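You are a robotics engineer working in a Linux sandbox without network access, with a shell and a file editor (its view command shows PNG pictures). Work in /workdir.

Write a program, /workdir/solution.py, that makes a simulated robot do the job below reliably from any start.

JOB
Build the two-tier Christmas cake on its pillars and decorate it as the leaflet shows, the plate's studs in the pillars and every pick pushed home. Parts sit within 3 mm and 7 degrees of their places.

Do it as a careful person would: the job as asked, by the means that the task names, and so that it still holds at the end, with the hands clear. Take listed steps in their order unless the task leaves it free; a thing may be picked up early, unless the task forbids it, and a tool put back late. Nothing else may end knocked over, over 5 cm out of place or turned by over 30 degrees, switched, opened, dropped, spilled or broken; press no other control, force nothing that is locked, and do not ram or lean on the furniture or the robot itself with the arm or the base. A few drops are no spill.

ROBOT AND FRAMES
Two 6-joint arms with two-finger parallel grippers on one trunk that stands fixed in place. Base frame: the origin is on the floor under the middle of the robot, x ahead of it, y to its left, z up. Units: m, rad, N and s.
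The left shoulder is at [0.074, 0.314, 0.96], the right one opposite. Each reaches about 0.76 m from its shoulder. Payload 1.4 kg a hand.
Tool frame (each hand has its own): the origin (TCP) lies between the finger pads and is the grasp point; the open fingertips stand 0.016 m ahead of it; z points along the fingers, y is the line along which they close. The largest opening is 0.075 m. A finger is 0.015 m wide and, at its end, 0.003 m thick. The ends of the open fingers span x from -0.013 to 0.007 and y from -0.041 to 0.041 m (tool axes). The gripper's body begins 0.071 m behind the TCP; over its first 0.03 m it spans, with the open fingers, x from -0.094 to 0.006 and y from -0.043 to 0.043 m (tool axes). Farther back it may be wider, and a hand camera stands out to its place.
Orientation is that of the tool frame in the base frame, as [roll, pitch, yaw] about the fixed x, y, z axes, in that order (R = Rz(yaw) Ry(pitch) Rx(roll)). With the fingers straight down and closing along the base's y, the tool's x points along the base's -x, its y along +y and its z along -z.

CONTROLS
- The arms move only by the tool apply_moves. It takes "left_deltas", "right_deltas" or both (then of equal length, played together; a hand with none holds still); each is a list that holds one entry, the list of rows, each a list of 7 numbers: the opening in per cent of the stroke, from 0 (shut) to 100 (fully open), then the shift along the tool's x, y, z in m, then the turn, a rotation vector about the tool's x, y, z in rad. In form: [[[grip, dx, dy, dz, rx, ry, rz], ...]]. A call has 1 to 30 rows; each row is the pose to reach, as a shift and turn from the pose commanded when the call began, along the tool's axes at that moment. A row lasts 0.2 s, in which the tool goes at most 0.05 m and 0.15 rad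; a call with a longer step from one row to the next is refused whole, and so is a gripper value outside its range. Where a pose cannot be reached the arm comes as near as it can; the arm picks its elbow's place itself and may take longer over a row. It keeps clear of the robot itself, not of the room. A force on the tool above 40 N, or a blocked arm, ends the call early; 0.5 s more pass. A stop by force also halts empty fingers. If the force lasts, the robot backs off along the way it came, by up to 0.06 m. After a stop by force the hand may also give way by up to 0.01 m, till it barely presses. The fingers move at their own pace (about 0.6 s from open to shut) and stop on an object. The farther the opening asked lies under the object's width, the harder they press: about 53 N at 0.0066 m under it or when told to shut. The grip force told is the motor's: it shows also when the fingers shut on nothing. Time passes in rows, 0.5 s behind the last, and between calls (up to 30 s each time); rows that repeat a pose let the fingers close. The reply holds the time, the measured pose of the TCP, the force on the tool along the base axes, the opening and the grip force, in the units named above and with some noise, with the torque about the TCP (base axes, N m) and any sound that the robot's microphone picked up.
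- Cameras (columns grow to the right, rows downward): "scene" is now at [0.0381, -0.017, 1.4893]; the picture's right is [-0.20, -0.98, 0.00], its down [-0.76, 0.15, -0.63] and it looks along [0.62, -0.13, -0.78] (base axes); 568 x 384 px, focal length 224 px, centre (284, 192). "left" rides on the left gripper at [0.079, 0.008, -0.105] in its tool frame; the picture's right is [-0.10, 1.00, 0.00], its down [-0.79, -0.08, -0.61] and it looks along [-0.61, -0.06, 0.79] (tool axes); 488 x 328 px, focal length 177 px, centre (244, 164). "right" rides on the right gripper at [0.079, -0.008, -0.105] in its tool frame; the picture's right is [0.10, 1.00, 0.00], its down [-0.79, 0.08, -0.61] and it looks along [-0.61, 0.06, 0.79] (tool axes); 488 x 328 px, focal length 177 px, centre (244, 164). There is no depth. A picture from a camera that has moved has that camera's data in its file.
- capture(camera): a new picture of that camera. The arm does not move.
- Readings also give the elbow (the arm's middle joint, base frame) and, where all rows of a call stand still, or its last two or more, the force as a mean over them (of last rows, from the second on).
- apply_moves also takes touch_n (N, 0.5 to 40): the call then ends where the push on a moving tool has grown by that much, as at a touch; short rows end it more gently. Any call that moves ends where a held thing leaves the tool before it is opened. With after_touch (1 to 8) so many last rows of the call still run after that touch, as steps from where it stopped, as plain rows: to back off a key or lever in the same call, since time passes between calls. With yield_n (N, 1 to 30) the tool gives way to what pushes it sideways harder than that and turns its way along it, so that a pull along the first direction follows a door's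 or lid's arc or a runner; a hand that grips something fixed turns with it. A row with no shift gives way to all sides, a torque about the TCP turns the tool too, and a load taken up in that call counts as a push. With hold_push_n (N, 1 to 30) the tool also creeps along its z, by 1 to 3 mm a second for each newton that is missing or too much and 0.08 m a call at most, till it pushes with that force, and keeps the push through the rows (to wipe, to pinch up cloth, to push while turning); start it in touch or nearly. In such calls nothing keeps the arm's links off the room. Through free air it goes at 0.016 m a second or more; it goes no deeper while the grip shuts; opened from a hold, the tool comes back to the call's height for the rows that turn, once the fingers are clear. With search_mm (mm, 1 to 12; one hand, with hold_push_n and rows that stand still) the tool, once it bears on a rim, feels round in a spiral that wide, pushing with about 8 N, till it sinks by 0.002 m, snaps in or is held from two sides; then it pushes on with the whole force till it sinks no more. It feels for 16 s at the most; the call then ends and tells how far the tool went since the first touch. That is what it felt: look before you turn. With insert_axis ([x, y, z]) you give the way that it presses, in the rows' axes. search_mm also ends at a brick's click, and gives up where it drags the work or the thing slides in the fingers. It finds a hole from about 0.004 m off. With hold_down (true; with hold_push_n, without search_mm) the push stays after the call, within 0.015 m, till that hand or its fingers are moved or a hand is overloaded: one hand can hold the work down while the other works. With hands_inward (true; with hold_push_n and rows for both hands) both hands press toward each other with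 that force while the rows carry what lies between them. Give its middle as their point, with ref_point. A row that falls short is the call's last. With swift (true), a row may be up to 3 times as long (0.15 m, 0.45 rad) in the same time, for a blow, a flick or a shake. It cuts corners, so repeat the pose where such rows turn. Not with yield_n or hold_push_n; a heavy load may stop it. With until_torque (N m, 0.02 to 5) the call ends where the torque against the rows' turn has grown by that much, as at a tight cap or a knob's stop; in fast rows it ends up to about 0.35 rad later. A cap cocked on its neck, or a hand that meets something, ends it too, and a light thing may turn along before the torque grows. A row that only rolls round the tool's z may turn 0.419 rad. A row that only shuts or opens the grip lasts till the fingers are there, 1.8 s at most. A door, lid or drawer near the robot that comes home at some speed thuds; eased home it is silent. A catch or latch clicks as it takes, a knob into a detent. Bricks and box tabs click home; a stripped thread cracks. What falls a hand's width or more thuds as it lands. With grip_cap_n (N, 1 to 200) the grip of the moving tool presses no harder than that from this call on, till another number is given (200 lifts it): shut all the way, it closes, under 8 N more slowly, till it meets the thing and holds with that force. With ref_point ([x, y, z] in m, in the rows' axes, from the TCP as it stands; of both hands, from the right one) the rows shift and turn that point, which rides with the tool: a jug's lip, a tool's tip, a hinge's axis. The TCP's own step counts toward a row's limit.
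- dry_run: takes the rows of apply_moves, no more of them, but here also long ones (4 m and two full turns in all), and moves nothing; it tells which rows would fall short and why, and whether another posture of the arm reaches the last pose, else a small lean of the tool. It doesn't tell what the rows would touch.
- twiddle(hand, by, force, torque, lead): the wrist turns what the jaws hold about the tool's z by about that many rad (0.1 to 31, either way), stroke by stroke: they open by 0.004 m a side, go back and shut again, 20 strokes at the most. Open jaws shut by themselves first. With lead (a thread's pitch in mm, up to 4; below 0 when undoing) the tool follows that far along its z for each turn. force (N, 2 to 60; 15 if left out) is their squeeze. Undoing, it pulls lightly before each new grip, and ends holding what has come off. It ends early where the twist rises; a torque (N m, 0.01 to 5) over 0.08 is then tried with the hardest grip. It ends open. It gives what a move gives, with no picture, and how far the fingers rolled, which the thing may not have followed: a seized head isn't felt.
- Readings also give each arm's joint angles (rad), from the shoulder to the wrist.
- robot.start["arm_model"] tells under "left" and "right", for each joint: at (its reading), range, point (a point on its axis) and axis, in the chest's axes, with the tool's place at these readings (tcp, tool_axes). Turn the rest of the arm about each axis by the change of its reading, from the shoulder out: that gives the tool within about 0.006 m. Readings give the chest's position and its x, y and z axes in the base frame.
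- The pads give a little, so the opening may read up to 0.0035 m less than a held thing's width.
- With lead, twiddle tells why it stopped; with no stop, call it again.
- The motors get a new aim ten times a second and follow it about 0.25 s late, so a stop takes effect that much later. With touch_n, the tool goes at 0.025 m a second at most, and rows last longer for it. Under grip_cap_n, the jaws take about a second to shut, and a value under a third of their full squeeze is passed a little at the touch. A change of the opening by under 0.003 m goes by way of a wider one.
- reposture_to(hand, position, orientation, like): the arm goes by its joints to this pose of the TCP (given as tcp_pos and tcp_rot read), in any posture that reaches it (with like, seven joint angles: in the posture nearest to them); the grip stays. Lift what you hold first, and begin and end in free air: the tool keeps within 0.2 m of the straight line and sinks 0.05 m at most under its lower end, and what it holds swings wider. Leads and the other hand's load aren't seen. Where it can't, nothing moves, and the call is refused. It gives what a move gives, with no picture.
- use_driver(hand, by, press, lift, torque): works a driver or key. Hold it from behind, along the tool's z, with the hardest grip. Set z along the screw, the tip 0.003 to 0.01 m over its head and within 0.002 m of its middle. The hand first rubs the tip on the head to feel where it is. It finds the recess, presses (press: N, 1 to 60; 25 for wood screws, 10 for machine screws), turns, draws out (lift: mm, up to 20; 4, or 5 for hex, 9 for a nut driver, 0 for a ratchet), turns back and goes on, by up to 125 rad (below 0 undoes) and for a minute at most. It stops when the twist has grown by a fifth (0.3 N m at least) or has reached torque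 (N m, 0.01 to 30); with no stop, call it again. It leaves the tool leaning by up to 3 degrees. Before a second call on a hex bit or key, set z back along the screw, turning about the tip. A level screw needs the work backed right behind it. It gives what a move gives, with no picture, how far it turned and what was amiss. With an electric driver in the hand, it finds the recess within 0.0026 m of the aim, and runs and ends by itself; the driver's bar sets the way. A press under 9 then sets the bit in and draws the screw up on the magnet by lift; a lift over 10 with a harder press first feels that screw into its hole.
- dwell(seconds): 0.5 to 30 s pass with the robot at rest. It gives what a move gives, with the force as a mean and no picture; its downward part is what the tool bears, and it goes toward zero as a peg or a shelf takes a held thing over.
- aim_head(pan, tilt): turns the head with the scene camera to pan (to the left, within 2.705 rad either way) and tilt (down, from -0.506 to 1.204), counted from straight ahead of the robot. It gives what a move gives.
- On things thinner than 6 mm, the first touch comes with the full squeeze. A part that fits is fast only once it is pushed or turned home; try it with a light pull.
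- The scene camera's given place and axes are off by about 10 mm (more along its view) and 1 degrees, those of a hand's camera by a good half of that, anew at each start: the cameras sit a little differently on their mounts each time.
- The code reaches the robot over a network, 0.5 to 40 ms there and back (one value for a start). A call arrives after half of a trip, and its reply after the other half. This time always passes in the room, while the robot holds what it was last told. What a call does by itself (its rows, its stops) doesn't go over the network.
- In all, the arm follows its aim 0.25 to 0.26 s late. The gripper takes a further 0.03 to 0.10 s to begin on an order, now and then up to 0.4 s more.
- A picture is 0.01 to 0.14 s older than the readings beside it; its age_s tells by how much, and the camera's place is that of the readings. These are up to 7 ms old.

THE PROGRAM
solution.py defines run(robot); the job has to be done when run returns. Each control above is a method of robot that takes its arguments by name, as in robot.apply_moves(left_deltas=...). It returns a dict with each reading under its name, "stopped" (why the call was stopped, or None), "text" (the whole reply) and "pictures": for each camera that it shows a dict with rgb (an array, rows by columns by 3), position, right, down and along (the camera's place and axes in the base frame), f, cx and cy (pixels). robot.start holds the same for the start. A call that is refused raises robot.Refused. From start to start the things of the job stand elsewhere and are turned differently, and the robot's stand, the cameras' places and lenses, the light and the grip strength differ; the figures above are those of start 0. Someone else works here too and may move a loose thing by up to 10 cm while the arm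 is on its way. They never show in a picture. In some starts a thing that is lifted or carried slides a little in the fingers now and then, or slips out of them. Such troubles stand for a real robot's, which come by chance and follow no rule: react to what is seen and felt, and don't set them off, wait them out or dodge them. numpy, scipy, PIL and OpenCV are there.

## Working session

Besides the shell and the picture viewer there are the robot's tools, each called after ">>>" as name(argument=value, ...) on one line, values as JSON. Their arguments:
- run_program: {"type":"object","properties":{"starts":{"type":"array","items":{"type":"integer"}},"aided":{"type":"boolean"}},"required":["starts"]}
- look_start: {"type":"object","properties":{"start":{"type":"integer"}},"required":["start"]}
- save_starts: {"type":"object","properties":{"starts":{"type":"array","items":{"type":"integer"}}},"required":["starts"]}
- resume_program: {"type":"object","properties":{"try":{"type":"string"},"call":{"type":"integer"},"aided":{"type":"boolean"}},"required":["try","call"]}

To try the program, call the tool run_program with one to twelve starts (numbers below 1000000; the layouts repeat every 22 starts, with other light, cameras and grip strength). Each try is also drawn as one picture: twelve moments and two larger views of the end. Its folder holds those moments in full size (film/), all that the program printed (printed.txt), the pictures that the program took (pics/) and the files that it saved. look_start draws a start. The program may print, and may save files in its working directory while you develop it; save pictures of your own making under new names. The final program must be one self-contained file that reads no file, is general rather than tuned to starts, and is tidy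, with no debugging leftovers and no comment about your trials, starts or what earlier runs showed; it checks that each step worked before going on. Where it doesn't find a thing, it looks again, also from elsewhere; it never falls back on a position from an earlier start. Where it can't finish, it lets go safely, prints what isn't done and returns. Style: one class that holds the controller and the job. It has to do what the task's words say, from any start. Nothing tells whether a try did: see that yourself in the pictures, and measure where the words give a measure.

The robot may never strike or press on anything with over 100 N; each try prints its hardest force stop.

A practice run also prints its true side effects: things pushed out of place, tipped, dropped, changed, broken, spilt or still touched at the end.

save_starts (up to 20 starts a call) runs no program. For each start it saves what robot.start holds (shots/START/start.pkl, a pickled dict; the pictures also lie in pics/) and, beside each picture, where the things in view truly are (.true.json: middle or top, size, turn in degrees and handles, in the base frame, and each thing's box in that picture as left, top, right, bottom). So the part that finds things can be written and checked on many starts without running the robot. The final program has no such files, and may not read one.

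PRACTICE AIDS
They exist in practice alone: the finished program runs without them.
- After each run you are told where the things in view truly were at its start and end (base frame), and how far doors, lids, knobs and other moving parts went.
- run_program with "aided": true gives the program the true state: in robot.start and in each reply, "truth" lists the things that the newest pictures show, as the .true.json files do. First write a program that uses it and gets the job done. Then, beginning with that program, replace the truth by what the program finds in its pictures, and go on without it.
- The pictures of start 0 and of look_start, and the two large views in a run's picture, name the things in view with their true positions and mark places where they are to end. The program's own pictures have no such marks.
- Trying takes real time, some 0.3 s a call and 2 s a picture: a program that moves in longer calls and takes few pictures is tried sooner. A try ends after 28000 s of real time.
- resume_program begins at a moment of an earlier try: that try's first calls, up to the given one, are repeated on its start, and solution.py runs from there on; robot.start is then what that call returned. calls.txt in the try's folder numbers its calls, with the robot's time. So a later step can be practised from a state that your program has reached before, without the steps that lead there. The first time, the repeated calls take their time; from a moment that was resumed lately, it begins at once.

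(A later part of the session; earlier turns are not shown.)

```bash
cd /workdir && ls -la src dev runs && wc -l src/*.py dev/*.py && cat src/a_geometry.py src/b_models.py
```

```text
dev:
total 640
drwxr-xr-x 2 agent agent   4096 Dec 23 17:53 .
drwxr-xr-x 8 agent agent   4096 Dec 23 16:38 ..
-rw-r--r-- 1 agent agent   2485 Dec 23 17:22 G.json
-rw-r--r-- 1 agent agent    250 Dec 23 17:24 build.py
-rw-r--r-- 1 agent agent    744 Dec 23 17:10 bundle.py
-rw-r--r-- 1 agent agent   5326 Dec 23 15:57 cakefit.py
-rw-r--r-- 1 agent agent   2017 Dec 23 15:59 errm.py
-rw-r--r-- 1 agent agent   1927 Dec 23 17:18 errm2.py
-rw-r--r-- 1 agent agent   4793 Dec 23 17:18 fingerfit.py
-rw-r--r-- 1 agent agent   2135 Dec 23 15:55 geo.py
-rw-r--r-- 1 agent agent   4121 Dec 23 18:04 harness.py
-rw-r--r-- 1 agent agent   2636 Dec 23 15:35 kin.py
-rw-r--r-- 1 agent agent   3703 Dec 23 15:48 lib.py
-rw-r--r-- 1 agent agent   3385 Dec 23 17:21 models.py
-rw-r--r-- 1 agent agent    818 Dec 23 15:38 mont.py
-rw-r--r-- 1 agent agent   1493 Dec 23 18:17 off.py
-rw-r--r-- 1 agent agent   3951 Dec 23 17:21 partfit.py
-rw-r--r-- 1 agent agent 556911 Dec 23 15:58 poses.pkl
-rw-r--r-- 1 agent agent   3396 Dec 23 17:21 replay.py
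-rw-r--r-- 1 agent agent   1194 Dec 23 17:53 show.py
-rw-r--r-- 1 agent agent   5388 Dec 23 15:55 vis.py

runs:
total 144
drwxr-xr-x 36 agent agent 4096 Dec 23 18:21 .
drwxr-xr-x  8 agent agent 4096 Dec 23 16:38 ..
drwxr-xr-x  3 agent agent 4096 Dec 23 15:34 002_start1
drwxr-xr-x  4 agent agent 4096 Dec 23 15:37 003_start5
drwxr-xr-x  4 agent agent 4096 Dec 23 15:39 004_start5
drwxr-xr-x  4 agent agent 4096 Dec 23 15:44 005_start5
drwxr-xr-x  4 agent agent 4096 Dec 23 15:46 006_start5
drwxr-xr-x  4 agent agent 4096 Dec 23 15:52 007_start13
drwxr-xr-x  4 agent agent 4096 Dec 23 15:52 007_start3
drwxr-xr-x  4 agent agent 4096 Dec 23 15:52 007_start5
drwxr-xr-x  4 agent agent 4096 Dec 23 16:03 008_start5
drwxr-xr-x  4 agent agent 4096 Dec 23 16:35 009_start5
drwxr-xr-x  4 agent agent 4096 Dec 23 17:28 010_start13
drwxr-xr-x  4 agent agent 4096 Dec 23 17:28 010_start3
drwxr-xr-x  4 agent agent 4096 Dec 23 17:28 010_start5
drwxr-xr-x  4 agent agent 4096 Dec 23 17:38 011_start13
drwxr-xr-x  4 agent agent 4096 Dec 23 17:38 011_start5
drwxr-xr-x  4 agent agent 4096 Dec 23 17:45 012_start5
drwxr-xr-x  4 agent agent 4096 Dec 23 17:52 013_start5
drwxr-xr-x  4 agent agent 4096 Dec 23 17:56 014_start5
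drwxr-xr-x  4 agent agent 4096 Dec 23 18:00 015_start5
drwxr-xr-x  4 agent agent 4096 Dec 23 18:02 016_start5
drwxr-xr-x  4 agent agent 4096 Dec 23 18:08 017_start5
drwxr-xr-x  4 agent agent 4096 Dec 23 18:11 018_start5
drwxr-xr-x  4 agent agent 4096 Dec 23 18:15 019_start5
drwxr-xr-x  4 agent agent 4096 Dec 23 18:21 020_start0
drwxr-xr-x  4 agent agent 4096 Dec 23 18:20 020_start1
drwxr-xr-x  4 agent agent 4096 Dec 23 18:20 020_start13
drwxr-xr-x  4 agent agent 4096 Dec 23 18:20 020_start14
drwxr-xr-x  4 agent agent 4096 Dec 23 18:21 020_start17
drwxr-xr-x  4 agent agent 4096 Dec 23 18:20 020_start19
drwxr-xr-x  4 agent agent 4096 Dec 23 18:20 020_start2
drwxr-xr-x  4 agent agent 4096 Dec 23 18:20 020_start3
drwxr-xr-x  4 agent agent 4096 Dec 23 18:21 020_start4
drwxr-xr-x  4 agent agent 4096 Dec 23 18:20 020_start6
drwxr-xr-x  4 agent agent 4096 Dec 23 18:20 020_start8

src:
total 68
drwxr-xr-x 2 agent agent  4096 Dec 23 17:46 .
drwxr-xr-x 8 agent agent  4096 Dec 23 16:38 ..
-rw-r--r-- 1 agent agent  5570 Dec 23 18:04 a_geometry.py
-rw-r--r-- 1 agent agent  5520 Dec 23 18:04 b_models.py
-rw-r--r-- 1 agent agent 11549 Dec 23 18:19 c_pictures.py
-rw-r--r-- 1 agent agent  9769 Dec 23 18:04 d_filter.py
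-rw-r--r-- 1 agent agent  8868 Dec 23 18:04 e_motion.py
-rw-r--r-- 1 agent agent  5240 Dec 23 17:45 g_job.py
  174 src/a_geometry.py
   85 src/b_models.py
  217 src/c_pictures.py
  202 src/d_filter.py
  164 src/e_motion.py
   99 src/g_job.py
    5 dev/build.py
   20 dev/bundle.py
   83 dev/cakefit.py
   33 dev/errm.py
   24 dev/errm2.py
   72 dev/fingerfit.py
   33 dev/geo.py
   77 dev/harness.py
   48 dev/kin.py
   67 dev/lib.py
   33 dev/models.py
   15 dev/mont.py
   21 dev/off.py
   49 dev/partfit.py
   56 dev/replay.py
   17 dev/show.py
   95 dev/vis.py
 1689 total
"""Builds and decorates the two-tier Christmas cake.

One Kalman filter holds the pose of every thing together with the errors of the joints and of the
camera mounts. It is fed by fitting the outlines of simple solid models to the pictures, so parts are
steered by where they are seen to be rather than by the arms' readings.
"""
from functools import lru_cache
from itertools import product
from types import SimpleNamespace as Record

import cv2
import numpy as np
from scipy.ndimage import gaussian_filter1d
from scipy.spatial import ConvexHull
from scipy.spatial.transform import Rotation

MM = 0.001
DEG = np.pi / 180
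UP = np.array([0.0, 0.0, 1.0])
HANDS = ("left", "right")
JOINTS = [0, 1, 3, 4, 5, 6]


# ---------------------------------------------------------------- poses

def rotation(vector):
    return cv2.Rodrigues(np.array(vector, float))[0]


def rotation_vector(matrix):
    return Rotation.from_matrix(matrix[:3, :3]).as_rotvec()


def pose(position=(0, 0, 0), turn=(0, 0, 0)):
    """A 4x4 pose from a position and a rotation vector or matrix."""
    T = np.eye(4)
    T[:3, :3] = turn if np.ndim(turn) == 2 else rotation(turn)
    T[:3, 3] = position
    return T


def upright(position, yaw=0.0):
    return pose(position, yaw * UP)


def from_twist(twist):
    return pose(twist[:3], twist[3:6])


def to_twist(T):
    return np.r_[T[:3, 3], rotation_vector(T)]


def inverse(T):
    return pose(-T[:3, :3].T @ T[:3, 3], T[:3, :3].T)


def place(T, points):
    return np.asarray(points) @ T[:3, :3].T + T[:3, 3]


def shifted(T, shift):
    return pose(T[:3, 3] + shift, T[:3, :3])


def adjoint(T):
    """Carries a twist from the frame T to the frame that T is given in."""
    R = T[:3, :3]
    return np.block([[R, np.cross(T[:3, 3], R.T).T], [np.zeros((3, 3)), R]])


def yaw_of(T):
    return np.arctan2(T[1, 0], T[0, 0])


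def lean_of(T):
    return np.arccos(np.clip(T[2, 2], -1, 1))


def wrap(angle, period=2 * np.pi):
    return (angle + period / 2) % period - period / 2


def polar(radius, angle, z=0.0):
    return np.array([radius * np.cos(angle), radius * np.sin(angle), z])


def ramp(x, zero, one):
    return np.clip((x - zero) / (one - zero), 0, 1)


def eased(count):
    """Shares of a way for a move of count rows that starts and ends softly."""
    shares = np.arange(1, count + 1) / count
    return shares ** 2 * (3 - 2 * shares)


def between(start, goal, step):
    """Poses along the straight way from start to goal, about a step apart."""
    shift, turn = goal[:3, 3] - start[:3, 3], rotation_vector(inverse(start) @ goal)
    count = 8 + int(max(length(shift), 0.3 * length(turn)) / step)
    return [shifted(start, share * shift) @ pose(turn=share * turn) for share in eased(count)]


def length(vectors):
    return np.linalg.norm(vectors, axis=-1)


def hand_axes(yaw, tilt, roll=0.0):
    """Fingers pointing along yaw, raised by tilt from straight down and rolled about themselves."""
    return rotation(yaw * UP) @ rotation([0, -tilt, 0]) @ np.diag([-1.0, 1, -1]) @ rotation(roll * UP)


# ---------------------------------------------------------------- solids (sizes in mm)

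def solid(colour, points, traced=True):
    """A convex solid; the outline of a traced one is looked for in the pictures."""
    points = np.asarray(points, float) * MM
    middle = (points.max(0) + points.min(0)) / 2
    hull = ConvexHull(points)
    return Record(colour=colour, points=points, planes=np.unique(np.round(hull.equations, 6), axis=0), traced=traced,
                  middle=middle, radius=length(points - middle).max(), faces=points[hull.simplices], area=hull.area)


def skin(solids):
    """Points scattered over the surface of solids, some millimetres apart."""
    random, points = np.random.default_rng(0), []
    for body in solids:
        areas = length(np.cross(body.faces[:, 1] - body.faces[:, 0], body.faces[:, 2] - body.faces[:, 0]))
        count = int(min(body.area / (4 * MM) ** 2, 300))
        faces = body.faces[random.choice(len(areas), count, p=areas / areas.sum())]
        points += [body.points, np.einsum("nk,nki->ni", random.dirichlet([0.6] * 3, count), faces)]
    return np.vstack(points)


def distance_to(solids, points, most):
    """About the least distance from points to solids, up to most; negative inside."""
    for body in solids:
        near = points[length(points - body.middle) < body.radius + most]
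        if len(near):
            most = min(most, (near @ body.planes[:, :3].T + body.planes[:, 3]).max(1).min())
    return most


def lathe(profile, at=(0, 0, 0)):
    radius, z = np.array(profile, float).T
    count = 48 if radius.max() > 30 else 16
    angles = np.arange(count) * 2 * np.pi / count
    radius = radius * (1 + np.pi ** 2 / (3 * count ** 2))
    rings = [np.outer(radius, np.cos(angles)), np.outer(radius, np.sin(angles)), np.outer(z, np.ones(count))]
    return np.stack(rings, -1).reshape(-1, 3) + at


def ball(radius, at):
    angles = np.linspace(0.15, np.pi - 0.15, 9)
    return lathe(1.01 * radius * np.c_[np.sin(angles), np.cos(angles)], at)


def box(xs, ys, zs):
    return np.array([(x, y, z) for x in xs for y in ys for z in zs], float)


def spot(radius, at):
    return lathe([(radius, 0.0), (radius, 0.05)], at)


def turned(points, vector):
    return np.asarray(points, float) @ rotation(vector).T


def drum(radius, bottom, top, rounding):
    angles = np.linspace(0, np.pi / 2, 4)
    shoulder = np.c_[radius - rounding * (1 - np.cos(angles)), top - rounding * (1 - np.sin(angles))]
    return lathe([(radius, bottom), *shoulder])


def finger(side, opening):
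    stations = ((16.1, -3.9, 0, 2.6), (-10.1, -27.8, 0.6, 7.3), (-50, -66, 3.3, 23.7))
    rings = [np.array([(6.9, inner, z), (6.9, outer, z), (back, inner, z), (back, inner + 1.5, z)])
             for z, back, inner, outer in stations]
    return [solid("dark", (np.vstack(pair) + [0, opening / 2, 0]) * [1, side, 1]) for pair in zip(rings, rings[1:])]


@lru_cache(maxsize=None)
def hand_solids(opening):
    """The fingers, their carriage, the wrist and the camera on its stalk."""
    width = max(opening / 2 + 26, 44)
    behind = [box((-92, 8), (-width, width), (-62, -48)), box((-92, 4), (-44, 44), (-90, -62)),
              lathe([(30, -90), (30, -240)], (-44, 0, 0)), box((83, 102), (-18, 18), (-132, -108)),
              box((-20, 85), (-12, 12), (-122, -114))]
    return finger(1, opening) + finger(-1, opening) + [solid("dark", points, False) for points in behind]


@lru_cache(maxsize=None)
def hand_skin(opening):
    return skin(hand_solids(opening))


def spread(millimetres, degrees):
    """Standard deviations of a twist."""
    return np.r_[np.ones(3) * millimetres * MM, np.ones(3) * degrees * DEG]


THIRDS = np.arange(3) * 120 * DEG
TABLE_Z = 0.74
CAKE_TOP, SMALL_TOP, PILLAR_TOP, PLATE_TOP, PEG_TOP, BLOCK_TOP = 87.4, 60.7, 69.8, 4.0, 37.5, 36.0
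STUD, PIN, SPIKE = 10.5, 20.0, 75.0
PILLAR_HOLES = [polar(52.3, angle + 90 * DEG, CAKE_TOP) for angle in THIRDS]
HOLLY_HOLES = [polar(69.4, angle + 30 * DEG, CAKE_TOP) for angle in THIRDS]
CENTRE_HOLE = np.array([0, 0, CAKE_TOP])
LEAF = [(x, y, z) for x, half in ((0, 0), (3.2, 3), (10.8, 6.8), (18.1, 0)) for y in (-half, half) for z in (0, 3.1)]
FLAKE_ARM = [(x, y, z) for half, z in ((0, 0), (5.4, 13.6), (0, 21.6)) for x in (-half, half) for y in (-3.7, 3.7)]

# Parts have their origin where they bear on what carries them, with z up.
MODELS = {
    "table": [solid("table", box((0, 30), (-450, 450), (-0.1, 0))),
              solid("side", box((1, 600), (-580, 580), (-30, -0.2)), False)],
    "cake": [solid("icing", drum(90, 36.3, CAKE_TOP, 5.3)), solid("red", lathe([(90.1, 18), (90.1, 36.3)])),
             solid("red", lathe([(94, 0), (94, 20)]), False), solid("board", lathe([(114.8, 11.3), (114.8, 11.8)])),
             *(solid("hole", spot(6.2, hole)) for hole in PILLAR_HOLES),
             *(solid("hole", spot(2.9, hole)) for hole in (CENTRE_HOLE, *HOLLY_HOLES))],
    "small cake": [solid("icing", drum(50, 24.5, SMALL_TOP, 5.5)), solid("red", lathe([(50.2, 6), (50.2, 24.5)])),
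                   solid("red", lathe([(53, 0), (53, 9)]), False), solid("hole", spot(2.9, (0, 0, SMALL_TOP)))],
    "plate": [solid("white", lathe([(67.4, 0.2), (68, 0.8), (68, 3.3), (67.4, PLATE_TOP)])),
              solid("icing", lathe([(5.9, PLATE_TOP), (5.9, PEG_TOP - 3.4), (4.2, PEG_TOP)])),
              *(solid("dot", spot(2.8, polar(60.8, angle + 90 * DEG, PLATE_TOP))) for angle in THIRDS)],
    "block": [solid("wood", box((-90, 90), (-105, 105), (BLOCK_TOP - 0.1, BLOCK_TOP))),
              solid("side", box((-89, 89), (-104, 104), (0, BLOCK_TOP - 1)), False)],
    "pillar": [solid("white", lathe(profile)) for profile in (
        [(4, -SPIKE), (6.05, 4 - SPIKE), (6.05, 0)], [(10.6, 0), (10.6, 3.4), (8, 11.4)], [(8.3, 11.4), (7.4, 51.6)],
        [(7.4, 51.6), (11.05, 58.8), (11.05, PILLAR_TOP)])],
    "tree": [solid("green", lathe(profile)) for profile in (
        [(16, 0.4), (8.9, 18.8)], [(11.9, 18.8), (5, 35.3)], [(8.1, 35.3), (0.6, 52.2)])],
    "holly": [*(solid("red", ball(5.4, polar(5, angle + 30 * DEG, 8.6))) for angle in THIRDS),
              *(solid("green", turned(LEAF, (angle - 30 * DEG) * UP)) for angle in THIRDS)],
    "snowflake": [*(solid("gold", turned(FLAKE_ARM, (0, angle, 0)) + [0, 0, 26.3]) for angle in np.arange(6) * 60 * DEG),
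                  solid("gold", lathe([(5.7, 0), (5.7, 3.8)]))],
}
# The holes of the block: x, y, the height of the part's seat and the part's yaw in degrees.
BLOCK_HOLES = {"tree": (-30, -11.6, 36, 0), "snowflake": (40, -11.8, 36, 0),
               "holly 1": (-55, -79.7, 36, 0), "holly 2": (5, -79.7, 36, 40), "holly 3": (65, -79.7, 36, 80),
               "pillar 1": (-60, 70.1, 80, 0), "pillar 2": (0, 70.1, 80, 0), "pillar 3": (60, 70.1, 80, 0)}

JOINT_ERROR = np.array([0.015, 0.015, 0.02, 0.03, 0.02, 0.05])
JOINT_PLAY = np.array([0.003, 0.0025, 0.003, 0.0035, 0.0035, 0.005])
JOINT_FRICTION = np.array([0.0003, 0.0025, 0.001, 0.010, 0.0045, 0.0035])  # lead that just sets a joint going
JOINT_STIFFNESS = np.array([200, 200, 200, 13, 13, 11])
MOST_BIAS = np.array([0.02, 0.04, 0.04, 0.08, 0.04, 0.04])
MODEL_ERROR = spread(0.2, 0.15)

# How a part is held: the point pad of the hand goes to a height on the part's axis, the fingers pointing along
# grip_yaw or any grip_period further. The part looks the same every period. draw frees it from where it stands.
KINDS = {
    "tree": Record(height=22, pad=(0, 0, 0), opening=46, force=15, pin=PIN, draw=PIN, grip_yaw=0, grip_period=10, period=10),
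    "holly": Record(height=10.5, pad=(2, 0, 11), opening=44, force=15, pin=PIN, draw=PIN, grip_yaw=0, grip_period=60, period=10),
    "pillar": Record(height=56, pad=(0, 0, 0), opening=42, force=25, pin=SPIKE, draw=31, grip_yaw=0, grip_period=10, period=10),
    "snowflake": Record(height=26, pad=(0, 0, 0), opening=58, force=15, pin=PIN, draw=PIN, grip_yaw=90, grip_period=180, period=10),
    "plate": Record(height=27, pad=(0, 0, 0), opening=36, force=30, pin=STUD, draw=STUD, grip_yaw=0, grip_period=10, period=120),
}
```

```bash
cd /workdir && cat src/c_pictures.py src/d_filter.py
```

```text
# ---------------------------------------------------------------- pictures

def likeness(colour, rgb):
    """How well pixels match one of the colours of the job, from 0 to 1."""
    red, green, blue = np.moveaxis(rgb + 2, -1, 0)
    warm, yellow = (red - green) / (red + green), (green - blue) / (green + blue)
    bright = np.maximum(red, green)
    if colour in ("icing", "white", "board"):
        return ramp(warm, 0.17, 0.12) * ramp(warm, -0.08, -0.04) * ramp(yellow, 0.17, 0.11) * ramp(bright, 55, 80)
    if colour == "red":
        return ramp(warm - 0.5 * yellow, 0.2, 0.32) * ramp(bright, 35, 55)
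    if colour == "green":
        return ramp(warm, -0.06, -0.18)
    if colour == "gold":
        return ramp(yellow, 0.34, 0.46) * ramp(warm, 0, 0.05) * ramp(warm, 0.36, 0.3) * ramp(bright, 40, 60)
    if colour == "wood":
        return ramp(yellow - warm, 0.0, 0.04) * ramp(yellow, 0.1, 0.15) * ramp(yellow, 0.5, 0.42) * ramp(warm, 0.04, 0.08)
    if colour == "table":
        return ramp(warm, 0.1, 0.14) * ramp(warm, 0.34, 0.28) * ramp(yellow, 0.06, 0.1) * ramp(yellow, 0.4, 0.32)
    return ramp(bright, 190, 150) * ramp(warm, 0.2, 0.13) * ramp(warm, -0.12, -0.06)


def border(colours, inner, outer):
    """How much pairs of pixels look like the inside and outside of an outline; axis 0 goes with colours."""
    score = ramp(length(inner - outer), 4, 40)
    for colour in set(colours):
        rows = colours == colour
        a, b = inner[rows], outer[rows]
        lighter = (a.sum(-1) + 5) / (b.sum(-1) + 5)
        if colour == "hole":
            score[rows] *= ramp(lighter, 0.97, 0.88) * likeness("icing", b)
        elif colour == "dot":
            score[rows] *= ramp((a[..., 2] + 2) / (a[..., 0] + 2) - (b[..., 2] + 2) / (b[..., 0] + 2), -0.04, -0.15)
        elif colour == "dark":
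            score[rows] *= likeness(colour, a) * np.maximum(ramp(lighter, 1.0, 0.85), 1 - likeness(colour, b))
        elif colour == "pin":
            score[rows] *= likeness("white", a) * (1 - likeness("white", b))
        elif colour in ("wood", "table"):
            score[rows] *= likeness(colour, a) * ramp(lighter, 1.0, 1.15)
        else:
            score[rows] *= likeness(colour, a) * (1 - 0.5 * likeness(colour, b))
    return score


def pixels(view, points):
    return points[..., :2] / np.maximum(points[..., 2:], MM) * view.focal + view.centre


def rays(view, uv):
    directions = np.c_[(uv - view.centre) / view.focal, np.ones(len(uv))]
    return directions / length(directions)[:, None]


def sample(view, uv, method=cv2.INTER_CUBIC):
    return cv2.remap(view.image, uv.astype("f4"), None, method, borderMode=cv2.BORDER_REPLICATE)


def in_view(view, uv, margin=3):
    return ((uv > margin) & (uv < np.array(view.image.shape[1::-1]) - 1 - margin)).all(-1)


def cast(directions, scene):
    """Distance and colour of what camera rays meet first; scene lists (solids, pose before the camera)."""
    nearest, colours = np.full(len(directions), np.inf), np.full(len(directions), "", "U8")
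    for solids, T in scene:
        eye, local = inverse(T)[:3, 3], directions @ T[:3, :3]
        for body in solids:
            to_middle = body.middle - eye
            along = local @ to_middle
            rows = np.flatnonzero((to_middle @ to_middle - along ** 2 < body.radius ** 2) & (along > -body.radius))
            if len(rows):
                rate = local[rows] @ body.planes[:, :3].T + 1e-12
                meets = -(body.planes[:, :3] @ eye + body.planes[:, 3]) / rate
                enters = np.where(rate < 0, meets, 0).max(1)
                hit = (enters < np.where(rate > 0, meets, np.inf).min(1)) & (enters < nearest[rows])
                nearest[rows[hit]], colours[rows[hit]] = enters[hit], body.colour
    return nearest, colours


def outline(view, solids, T, others):
    """Points along the visible outline of a thing, in its own frame, with their normals in the picture."""
    found = [np.zeros((0, 7))]
    for index, body in enumerate(solids):
        seen = place(T, body.points)
        if not body.traced or seen[:, 2].min() < 5 * MM:
            continue
        uv = pixels(view, seen)
        first = cv2.convexHull(uv.astype("f4"), returnPoints=False)[:, 0]
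        second = np.roll(first, -1)
        sides = uv[second] - uv[first]
        spans = length(sides) + 1e-9
        ends = np.r_[0, np.cumsum(spans)]
        count = int(np.clip(ends[-1] / 2.5, 6, 260))
        marks = (np.arange(count) + 0.5) * ends[-1] / count
        k = np.searchsorted(ends, marks) - 1
        share = (marks - ends[k]) / spans[k]
        near, far = (1 - share) / seen[first[k], 2], share / seen[second[k], 2]
        points = (body.points[first[k]].T * near + body.points[second[k]].T * far) / (near + far)
        depth = np.full(count, abs(cv2.contourArea(uv[first].astype("f4"))) / ends[-1] * 1.5)
        found.append(np.c_[points.T, sides[k, 1] / spans[k], -sides[k, 0] / spans[k], np.full(count, index), depth])
    found = np.vstack(found)
    found = found[in_view(view, pixels(view, place(T, found[:, :3])))]
    seen = place(T, found[:, :3])
    uv, normals, distance = pixels(view, seen), found[:, 3:5], length(seen)
    colours = np.array([solids[int(index)].colour for index in found[:, 5]], "U8")
    probes = np.vstack([rays(view, uv + gap * normals) for gap in (-np.minimum(found[:, 6:], 1.0), 0.1, 1.5)])
    own, shown = (column.reshape(3, -1) for column in cast(probes, [(solids, T)]))
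    blocked = cast(probes, others)[0].reshape(3, -1).min(0)
    keep = ((shown[0] == colours) & (shown[1:] != colours).all(0) & (blocked > distance - 6 * MM)
            & (own.min(0) > distance - 25 * MM))
    return Record(points=found[keep, :3], normals=normals[keep], colours=colours[keep], depths=found[keep, 6])


def find_edges(view, uv, line, reach):
    """The offset along each normal to the best edge within reach, and the trust in it."""
    steps = np.arange(-reach - 3, reach + 3.01, 0.5)
    probes = uv[:, None] + steps[:, None] * line.normals[:, None]
    tangents = line.normals[:, None, ::-1] * [1, -1]
    profile = sum(sample(view, probes + side * tangents) for side in (-0.8, 0, 0.8)) / 3
    slope = length(gaussian_filter1d(profile, 1.3, axis=1, order=1))
    peaks = (slope >= np.roll(slope, 1, 1)) & (slope > np.roll(slope, -1, 1)) & (abs(steps) <= reach)
    fitness = border(line.colours, np.roll(profile, 3, 1), np.roll(profile, -3, 1)) * peaks * in_view(view, probes, 2)
    rows = np.arange(len(uv))
    best = np.clip((fitness * np.exp(-0.5 * (steps / reach) ** 2)).argmax(1), 1, len(steps) - 2)
    before, peak, after = (slope[rows, best + side] for side in (-1, 0, 1))
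    fraction = np.clip((before - after) / np.minimum(before - 2 * peak + after, -1e-6), -1, 1)
    return steps[best] + 0.25 * fraction, ramp(fitness[rows, best], 0.03, 0.4)


def pixel_motion(view, T, points):
    """How the pixels of a thing's points move with a twist of the thing."""
    seen = place(T, points)
    lens = np.zeros((len(points), 2, 3))
    lens[:, 0, 0] = lens[:, 1, 1] = 1
    lens[:, :, 2] = -seen[:, :2] / seen[:, 2:]
    linear = (lens * view.focal / seen[:, 2, None, None]) @ T[:3, :3]
    return np.concatenate([linear, np.cross(points[:, None], linear)], 2)


def rate_moves(view, line, uv, step):
    """How well an outline fits the picture at each of its places uv (points by places), tried step pixels apart."""
    gap = np.clip(np.minimum(step, line.depths), 1.2, 8)[:, None, None] * line.normals[:, None]
    inner, outer = (sample(view, uv + side * gap, cv2.INTER_LINEAR) for side in (-1, 1))
    return (border(line.colours, inner, outer) * in_view(view, uv)).mean(0)


def thinned(line, count):
    rows = np.random.default_rng(0).permutation(len(line.points))[:count]
    return Record(**{key: column[rows] for key, column in vars(line).items()})


def scan(view, pieces, level, reach):
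    """The best rating and shift of pieces (solids, pose before the camera) moved up to reach along the axes level."""
    lines = [outline(view, solids, T, []) for solids, T in pieces]
    for line, (_, T) in zip(lines, pieces):
        line.points = place(T, line.points)
    line = Record(**{key: np.concatenate([vars(line)[key] for line in lines]) for key in vars(lines[0])})
    if len(line.points) < 8:
        return 0.0, np.zeros(2)
    line = thinned(line, 80)
    step = np.clip(np.median(line.depths) / 2, 1.5, 5)
    count = int(reach * view.focal / line.points[:, 2].mean() / step) + 1
    marks = np.linspace(-reach, reach, 2 * min(count, 25) + 1)
    shifts = np.array(list(product(marks, marks)))
    ratings = rate_moves(view, line, pixels(view, line.points[:, None] + shifts @ level.T), step)
    return ratings.max(), shifts[ratings.argmax()]


def search_outline(view, line, T, spread):
    """The likeliest twist of a thing under a wide prior, by repeated sampling about the best guesses."""
    random = np.random.default_rng(0)
    line, root = thinned(line, 90), np.linalg.cholesky(spread)
    uv, motion = pixels(view, place(T, line.points)), pixel_motion(view, T, line.points)
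    guesses = random.normal(size=(2000, 6)) * 1.3
    for _ in range(5):
        moves = (motion @ root @ guesses.T).transpose(0, 2, 1)
        scatter = np.median((moves * line.normals[:, None]).sum(2).std(1))
        fitness = rate_moves(view, line, uv[:, None] + moves, 0.6 * scatter) - 0.008 * (guesses ** 2).sum(1)
        best = guesses[np.argsort(-fitness)[:15]]
        noise = random.multivariate_normal(np.zeros(6), 0.5 * np.cov(best.T), 600)
        guesses = np.vstack([best, best[random.integers(15, size=600)] + noise])
    return root @ best[:4].mean(0)


def fit_outline(view, solids, T, others, spread):
    """Fits a thing expected at T before the camera, with the twist covariance spread, to the picture."""
    line = outline(view, solids, T, others)
    if len(line.points) < 8:
        return None
    across = np.einsum("ni,nij->nj", line.normals, pixel_motion(view, T, line.points))
    unsure = np.percentile(np.sqrt(((across @ spread) * across).sum(1)), 80)
    twist = np.r_[search_outline(view, line, T, spread) if unsure > 1.3 else np.zeros(6), 0.0]
    prior = np.zeros((7, 7))
    prior[:6, :6], prior[6, 6] = np.linalg.inv(spread), 1 / 0.15 ** 2  # the last unknown is the blur's bias
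    for reach in (4.0, 2.5, 2.0) if unsure > 1.3 else (2.5, 2.0):
        guess = T @ from_twist(twist)
        if unsure > 1.3:
            line = outline(view, solids, guess, others)
            if len(line.points) < 8:
                return None
        uv = pixels(view, place(guess, line.points))
        offsets, trust = find_edges(view, uv, line, reach)
        slopes = np.einsum("ni,nij->nj", line.normals, pixel_motion(view, guess, line.points))
        slopes = np.c_[slopes, np.ones(len(uv))]
        measured = offsets + slopes[:, :6] @ twist[:6]
        for scale in (reach / 2, reach / 3, reach / 4, reach / 4):
            misses = measured - slopes @ twist
            weights = trust / (1 + (misses / scale) ** 2) ** 1.5 / 0.5 ** 2
            information = slopes.T @ (slopes * weights[:, None])
            twist = np.linalg.solve(information + prior, slopes.T @ (weights * measured))
    agrees = (trust * (abs(measured - slopes @ twist) < 0.8))[line.colours != "pin"]
    if len(agrees) < 8:
        return None
    return Record(twist=twist[:6], spread=np.linalg.inv(information + prior)[:6, :6], support=agrees.mean(),
                  count=len(agrees), surprise=np.sqrt(twist[:6] @ prior[:6, :6] @ twist[:6]))


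class Trouble(Exception):
    """A step did not go as it should."""


class CakeBuilder:
    """The estimate of the scene, the control of the arms and the job."""

    def __init__(self, robot):
        self.robot = robot
        self.things = {}
        self.covariance = np.zeros((0, 0))
        self.arms = {hand: self.make_arm(hand) for hand in HANDS}
        self.add("head", None, pose(), np.zeros(6))
        self.add("scene camera", "head", pose(), spread((8, 8, 12), 1.0))
        for hand, arm in self.arms.items():
            self.add(hand + " arm", None, pose(), np.r_[JOINT_ERROR, JOINT_PLAY])
            self.things[hand + " arm"].hand = hand
            self.add(hand, hand + " arm", pose((-MM, 0, -4 * MM)), spread(2.5, 0.3))
            self.add(hand + " camera", hand, arm.mount, spread((4, 4, 6.5), 0.45))
        self.take_reading(robot.start)

    # ------------------------------------------------------------ arms

    def make_arm(self, hand):
        start = self.robot.start
        model, chest = start["arm_model"][hand], pose(start["chest position"], np.transpose(start["chest axes"]))
        axes = np.array(model["axis"])[JOINTS] @ chest[:3, :3].T
        tool = pose(model["tcp"], Rotation.from_matrix(np.transpose(model["tool_axes"])).as_matrix())
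        read = self.read_pose(start, hand)
        return Record(home=np.array(model["at"])[JOINTS], limits=np.array(model["range"])[JOINTS], tool=chest @ tool,
                      points=place(chest, np.array(model["point"])[JOINTS]), axes=axes / length(axes)[:, None],
                      mount=inverse(read) @ self.camera_pose(start["pictures"][hand]), command=read, grip=100.0,
                      joints=np.array(start[hand + "_joint angles"])[JOINTS], errors=np.zeros(12), opening=None,
                      bias=np.zeros(6), sense=np.zeros(6), push=np.zeros(3), load=None)

    @staticmethod
    def read_pose(reply, hand):
        return pose(reply[hand + "_tcp_pos"], Rotation.from_euler("xyz", reply[hand + "_tcp_rot"]).as_matrix())

    @staticmethod
    def camera_pose(picture):
        axes = np.c_[picture["right"], picture["down"], picture["along"]]
        return pose(picture["position"], Rotation.from_matrix(axes).as_matrix())

    def chain(self, hand, joints):
        """The tool's pose at these joint angles, and each joint's point and axis."""
        arm, T, points, axes = self.arms[hand], np.eye(4), [], []
        for point, axis, angle in zip(arm.points, arm.axes, joints - arm.home):
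            points.append(place(T, point))
            axes.append(T[:3, :3] @ axis)
            R = rotation(axis * angle)
            T = T @ pose(point - R @ point, R)
        return T @ arm.tool, np.array(points), np.array(axes)

    def solve(self, hand, goal, joints):
        """Joint angles near the given ones that bring the tool to goal, and the distance left."""
        limits = self.arms[hand].limits
        for _ in range(40):
            T, points, axes = self.chain(hand, joints)
            miss = np.r_[goal[:3, 3] - T[:3, 3], 0.3 * rotation_vector(goal @ inverse(T))]
            if length(miss) < 1e-5:
                break
            slopes = np.vstack([np.cross(axes, T[:3, 3] - points).T, 0.3 * axes.T])
            step = np.linalg.solve(slopes.T @ slopes + 1e-5 * np.eye(6), slopes.T @ miss)
            joints = np.clip(joints + step * min(1, 0.4 / abs(step).max()), *limits.T)
        return joints, length(miss)

    def joint_error(self, hand):
        return self.arms[hand].errors.reshape(2, 6).sum(0)

    def true_chain(self, hand):
        return self.chain(hand, self.arms[hand].joints + self.joint_error(hand))

    def take_reading(self, reply):
        self.reading = reply
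        for hand, arm in self.arms.items():
            joints = np.array(reply[hand + "_joint angles"])[JOINTS]
            self.note_joints(hand, (joints + self.solve(hand, self.read_pose(reply, hand), joints)[0]) / 2)
            if reply[hand + "_opening"] != arm.opening:
                arm.opening = reply[hand + "_opening"]
                self.things[hand].solids = hand_solids(round(arm.opening / MM, 1))

    def note_joints(self, hand, joints):
        """Follows the arm's readings; the play in a joint is drawn anew as far as that joint has moved."""
        arm = self.arms[hand]
        kept = np.exp(-np.maximum(abs(joints - arm.joints) - 0.001, 0) / 0.02)
        arm.joints = joints
        arm.errors[6:] *= kept
        rows = self.things[hand + " arm"].rows[6:]
        self.covariance[rows] *= kept[:, None]
        self.covariance[:, rows] *= kept
        self.covariance[rows, rows] += (1 - kept ** 2) * JOINT_PLAY ** 2

    # ------------------------------------------------------------ the filter

    def add(self, name, parent, T, sigmas, solids=()):
        rows = len(self.covariance) + np.arange(len(sigmas))
        self.covariance = np.pad(self.covariance, (0, len(sigmas)))
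        self.things[name] = Record(rows=rows, solids=solids, hand=None)
        self.reset(name, parent, T, sigmas)

    def reset(self, name, parent, T, sigmas):
        """Forgets what was known of a thing and takes it to be at T on parent."""
        thing = self.things[name]
        thing.parent, thing.T = parent, T
        self.covariance[thing.rows] = self.covariance[:, thing.rows] = 0
        self.loosen(name, sigmas)

    def loosen(self, name, sigmas):
        rows = self.things[name].rows
        self.covariance[rows, rows] += np.square(sigmas)

    def world(self, name):
        if name is None:
            return np.eye(4)
        thing = self.things[name]
        return self.true_chain(thing.hand)[0] if thing.hand else self.world(thing.parent) @ thing.T

    def sensitivity(self, name):
        """How a thing's twist in the base frame depends on the filter's state."""
        if name is None:
            return np.zeros((6, len(self.covariance)))
        thing = self.things[name]
        slopes = self.sensitivity(thing.parent)
        if thing.hand:
            _, points, axes = self.true_chain(thing.hand)
            slopes[:, thing.rows] = np.tile(np.vstack([np.cross(points, axes).T, axes.T]), 2)
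        else:
            slopes[:, thing.rows] = adjoint(self.world(name))
        return slopes

    def relative(self, name, other):
        """How a thing's twist against another, in its own frame, depends on the filter's state."""
        return adjoint(inverse(self.world(name))) @ (self.sensitivity(name) - self.sensitivity(other))

    def attach(self, name, parent):
        """From now on the thing moves with parent."""
        thing = self.things[name]
        change = np.eye(len(self.covariance))
        change[thing.rows] = self.relative(name, parent)
        self.covariance = change @ self.covariance @ change.T
        thing.parent, thing.T = parent, inverse(self.world(parent)) @ self.world(name)

    def correct(self, slopes, before, twist, after):
        """Takes in that a twist (slopes times the state) went from spread before to this mean and spread."""
        gain = self.covariance @ slopes.T @ np.linalg.inv(before)
        self.covariance -= gain @ (before - after) @ gain.T
        self.covariance = (self.covariance + self.covariance.T) / 2
        step = gain @ twist
        for thing in self.things.values():
            if thing.hand:
                self.arms[thing.hand].errors += step[thing.rows]
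            else:
                thing.T = thing.T @ from_twist(step[thing.rows])

    # ------------------------------------------------------------ seeing

    def make_view(self, camera, picture):
        T = self.camera_pose(picture)
        if camera == "scene":
            self.things["head"].T = T
        else:
            arm = self.arms[camera]
            self.note_joints(camera, self.solve(camera, T @ inverse(arm.mount), arm.joints)[0])
        return Record(camera=camera + " camera", image=picture["rgb"].astype("f4"), focal=picture["f"],
                      centre=np.array([picture["cx"], picture["cy"]]) - 0.5)

    def fit(self, view, name):
        """Fits a thing's outline about its expected pose; None if it should not show in this view."""
        to_camera = inverse(self.world(view.camera))
        others = [(thing.solids, to_camera @ self.world(other)) for other, thing in self.things.items()
                  if other != name and thing.solids]
        slopes = self.relative(name, view.camera)
        before = slopes @ self.covariance @ slopes.T + np.diag(MODEL_ERROR ** 2)
        result = fit_outline(view, self.things[name].solids, to_camera @ self.world(name), others, before)
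        if result:
            result.slopes, result.before = slopes, before
        return result

    def observe(self, view, name):
        """True if the thing was found and taken in, False if it is missing, None if it cannot be told."""
        result = self.fit(view, name)
        if result is None:
            return None
        if result.support < 0.35 or result.surprise > 7:
            return False
        self.correct(result.slopes, result.before, result.twist, result.spread)
        return True

    def look(self, *cameras):
        """Takes a picture with each camera and fits all things to it; tells which were found and missed."""
        found = {}
        for camera in cameras:
            view = self.make_view(camera, self.robot.capture(camera=camera)["pictures"][camera])
            names = [name for name, thing in self.things.items() if thing.solids and name not in HANDS]
            for name in [hand for hand in HANDS if hand == camera] + names:
                seen = self.observe(view, name)
                if seen is not None:
                    found[name] = found.get(name, False) or seen
        return found
```

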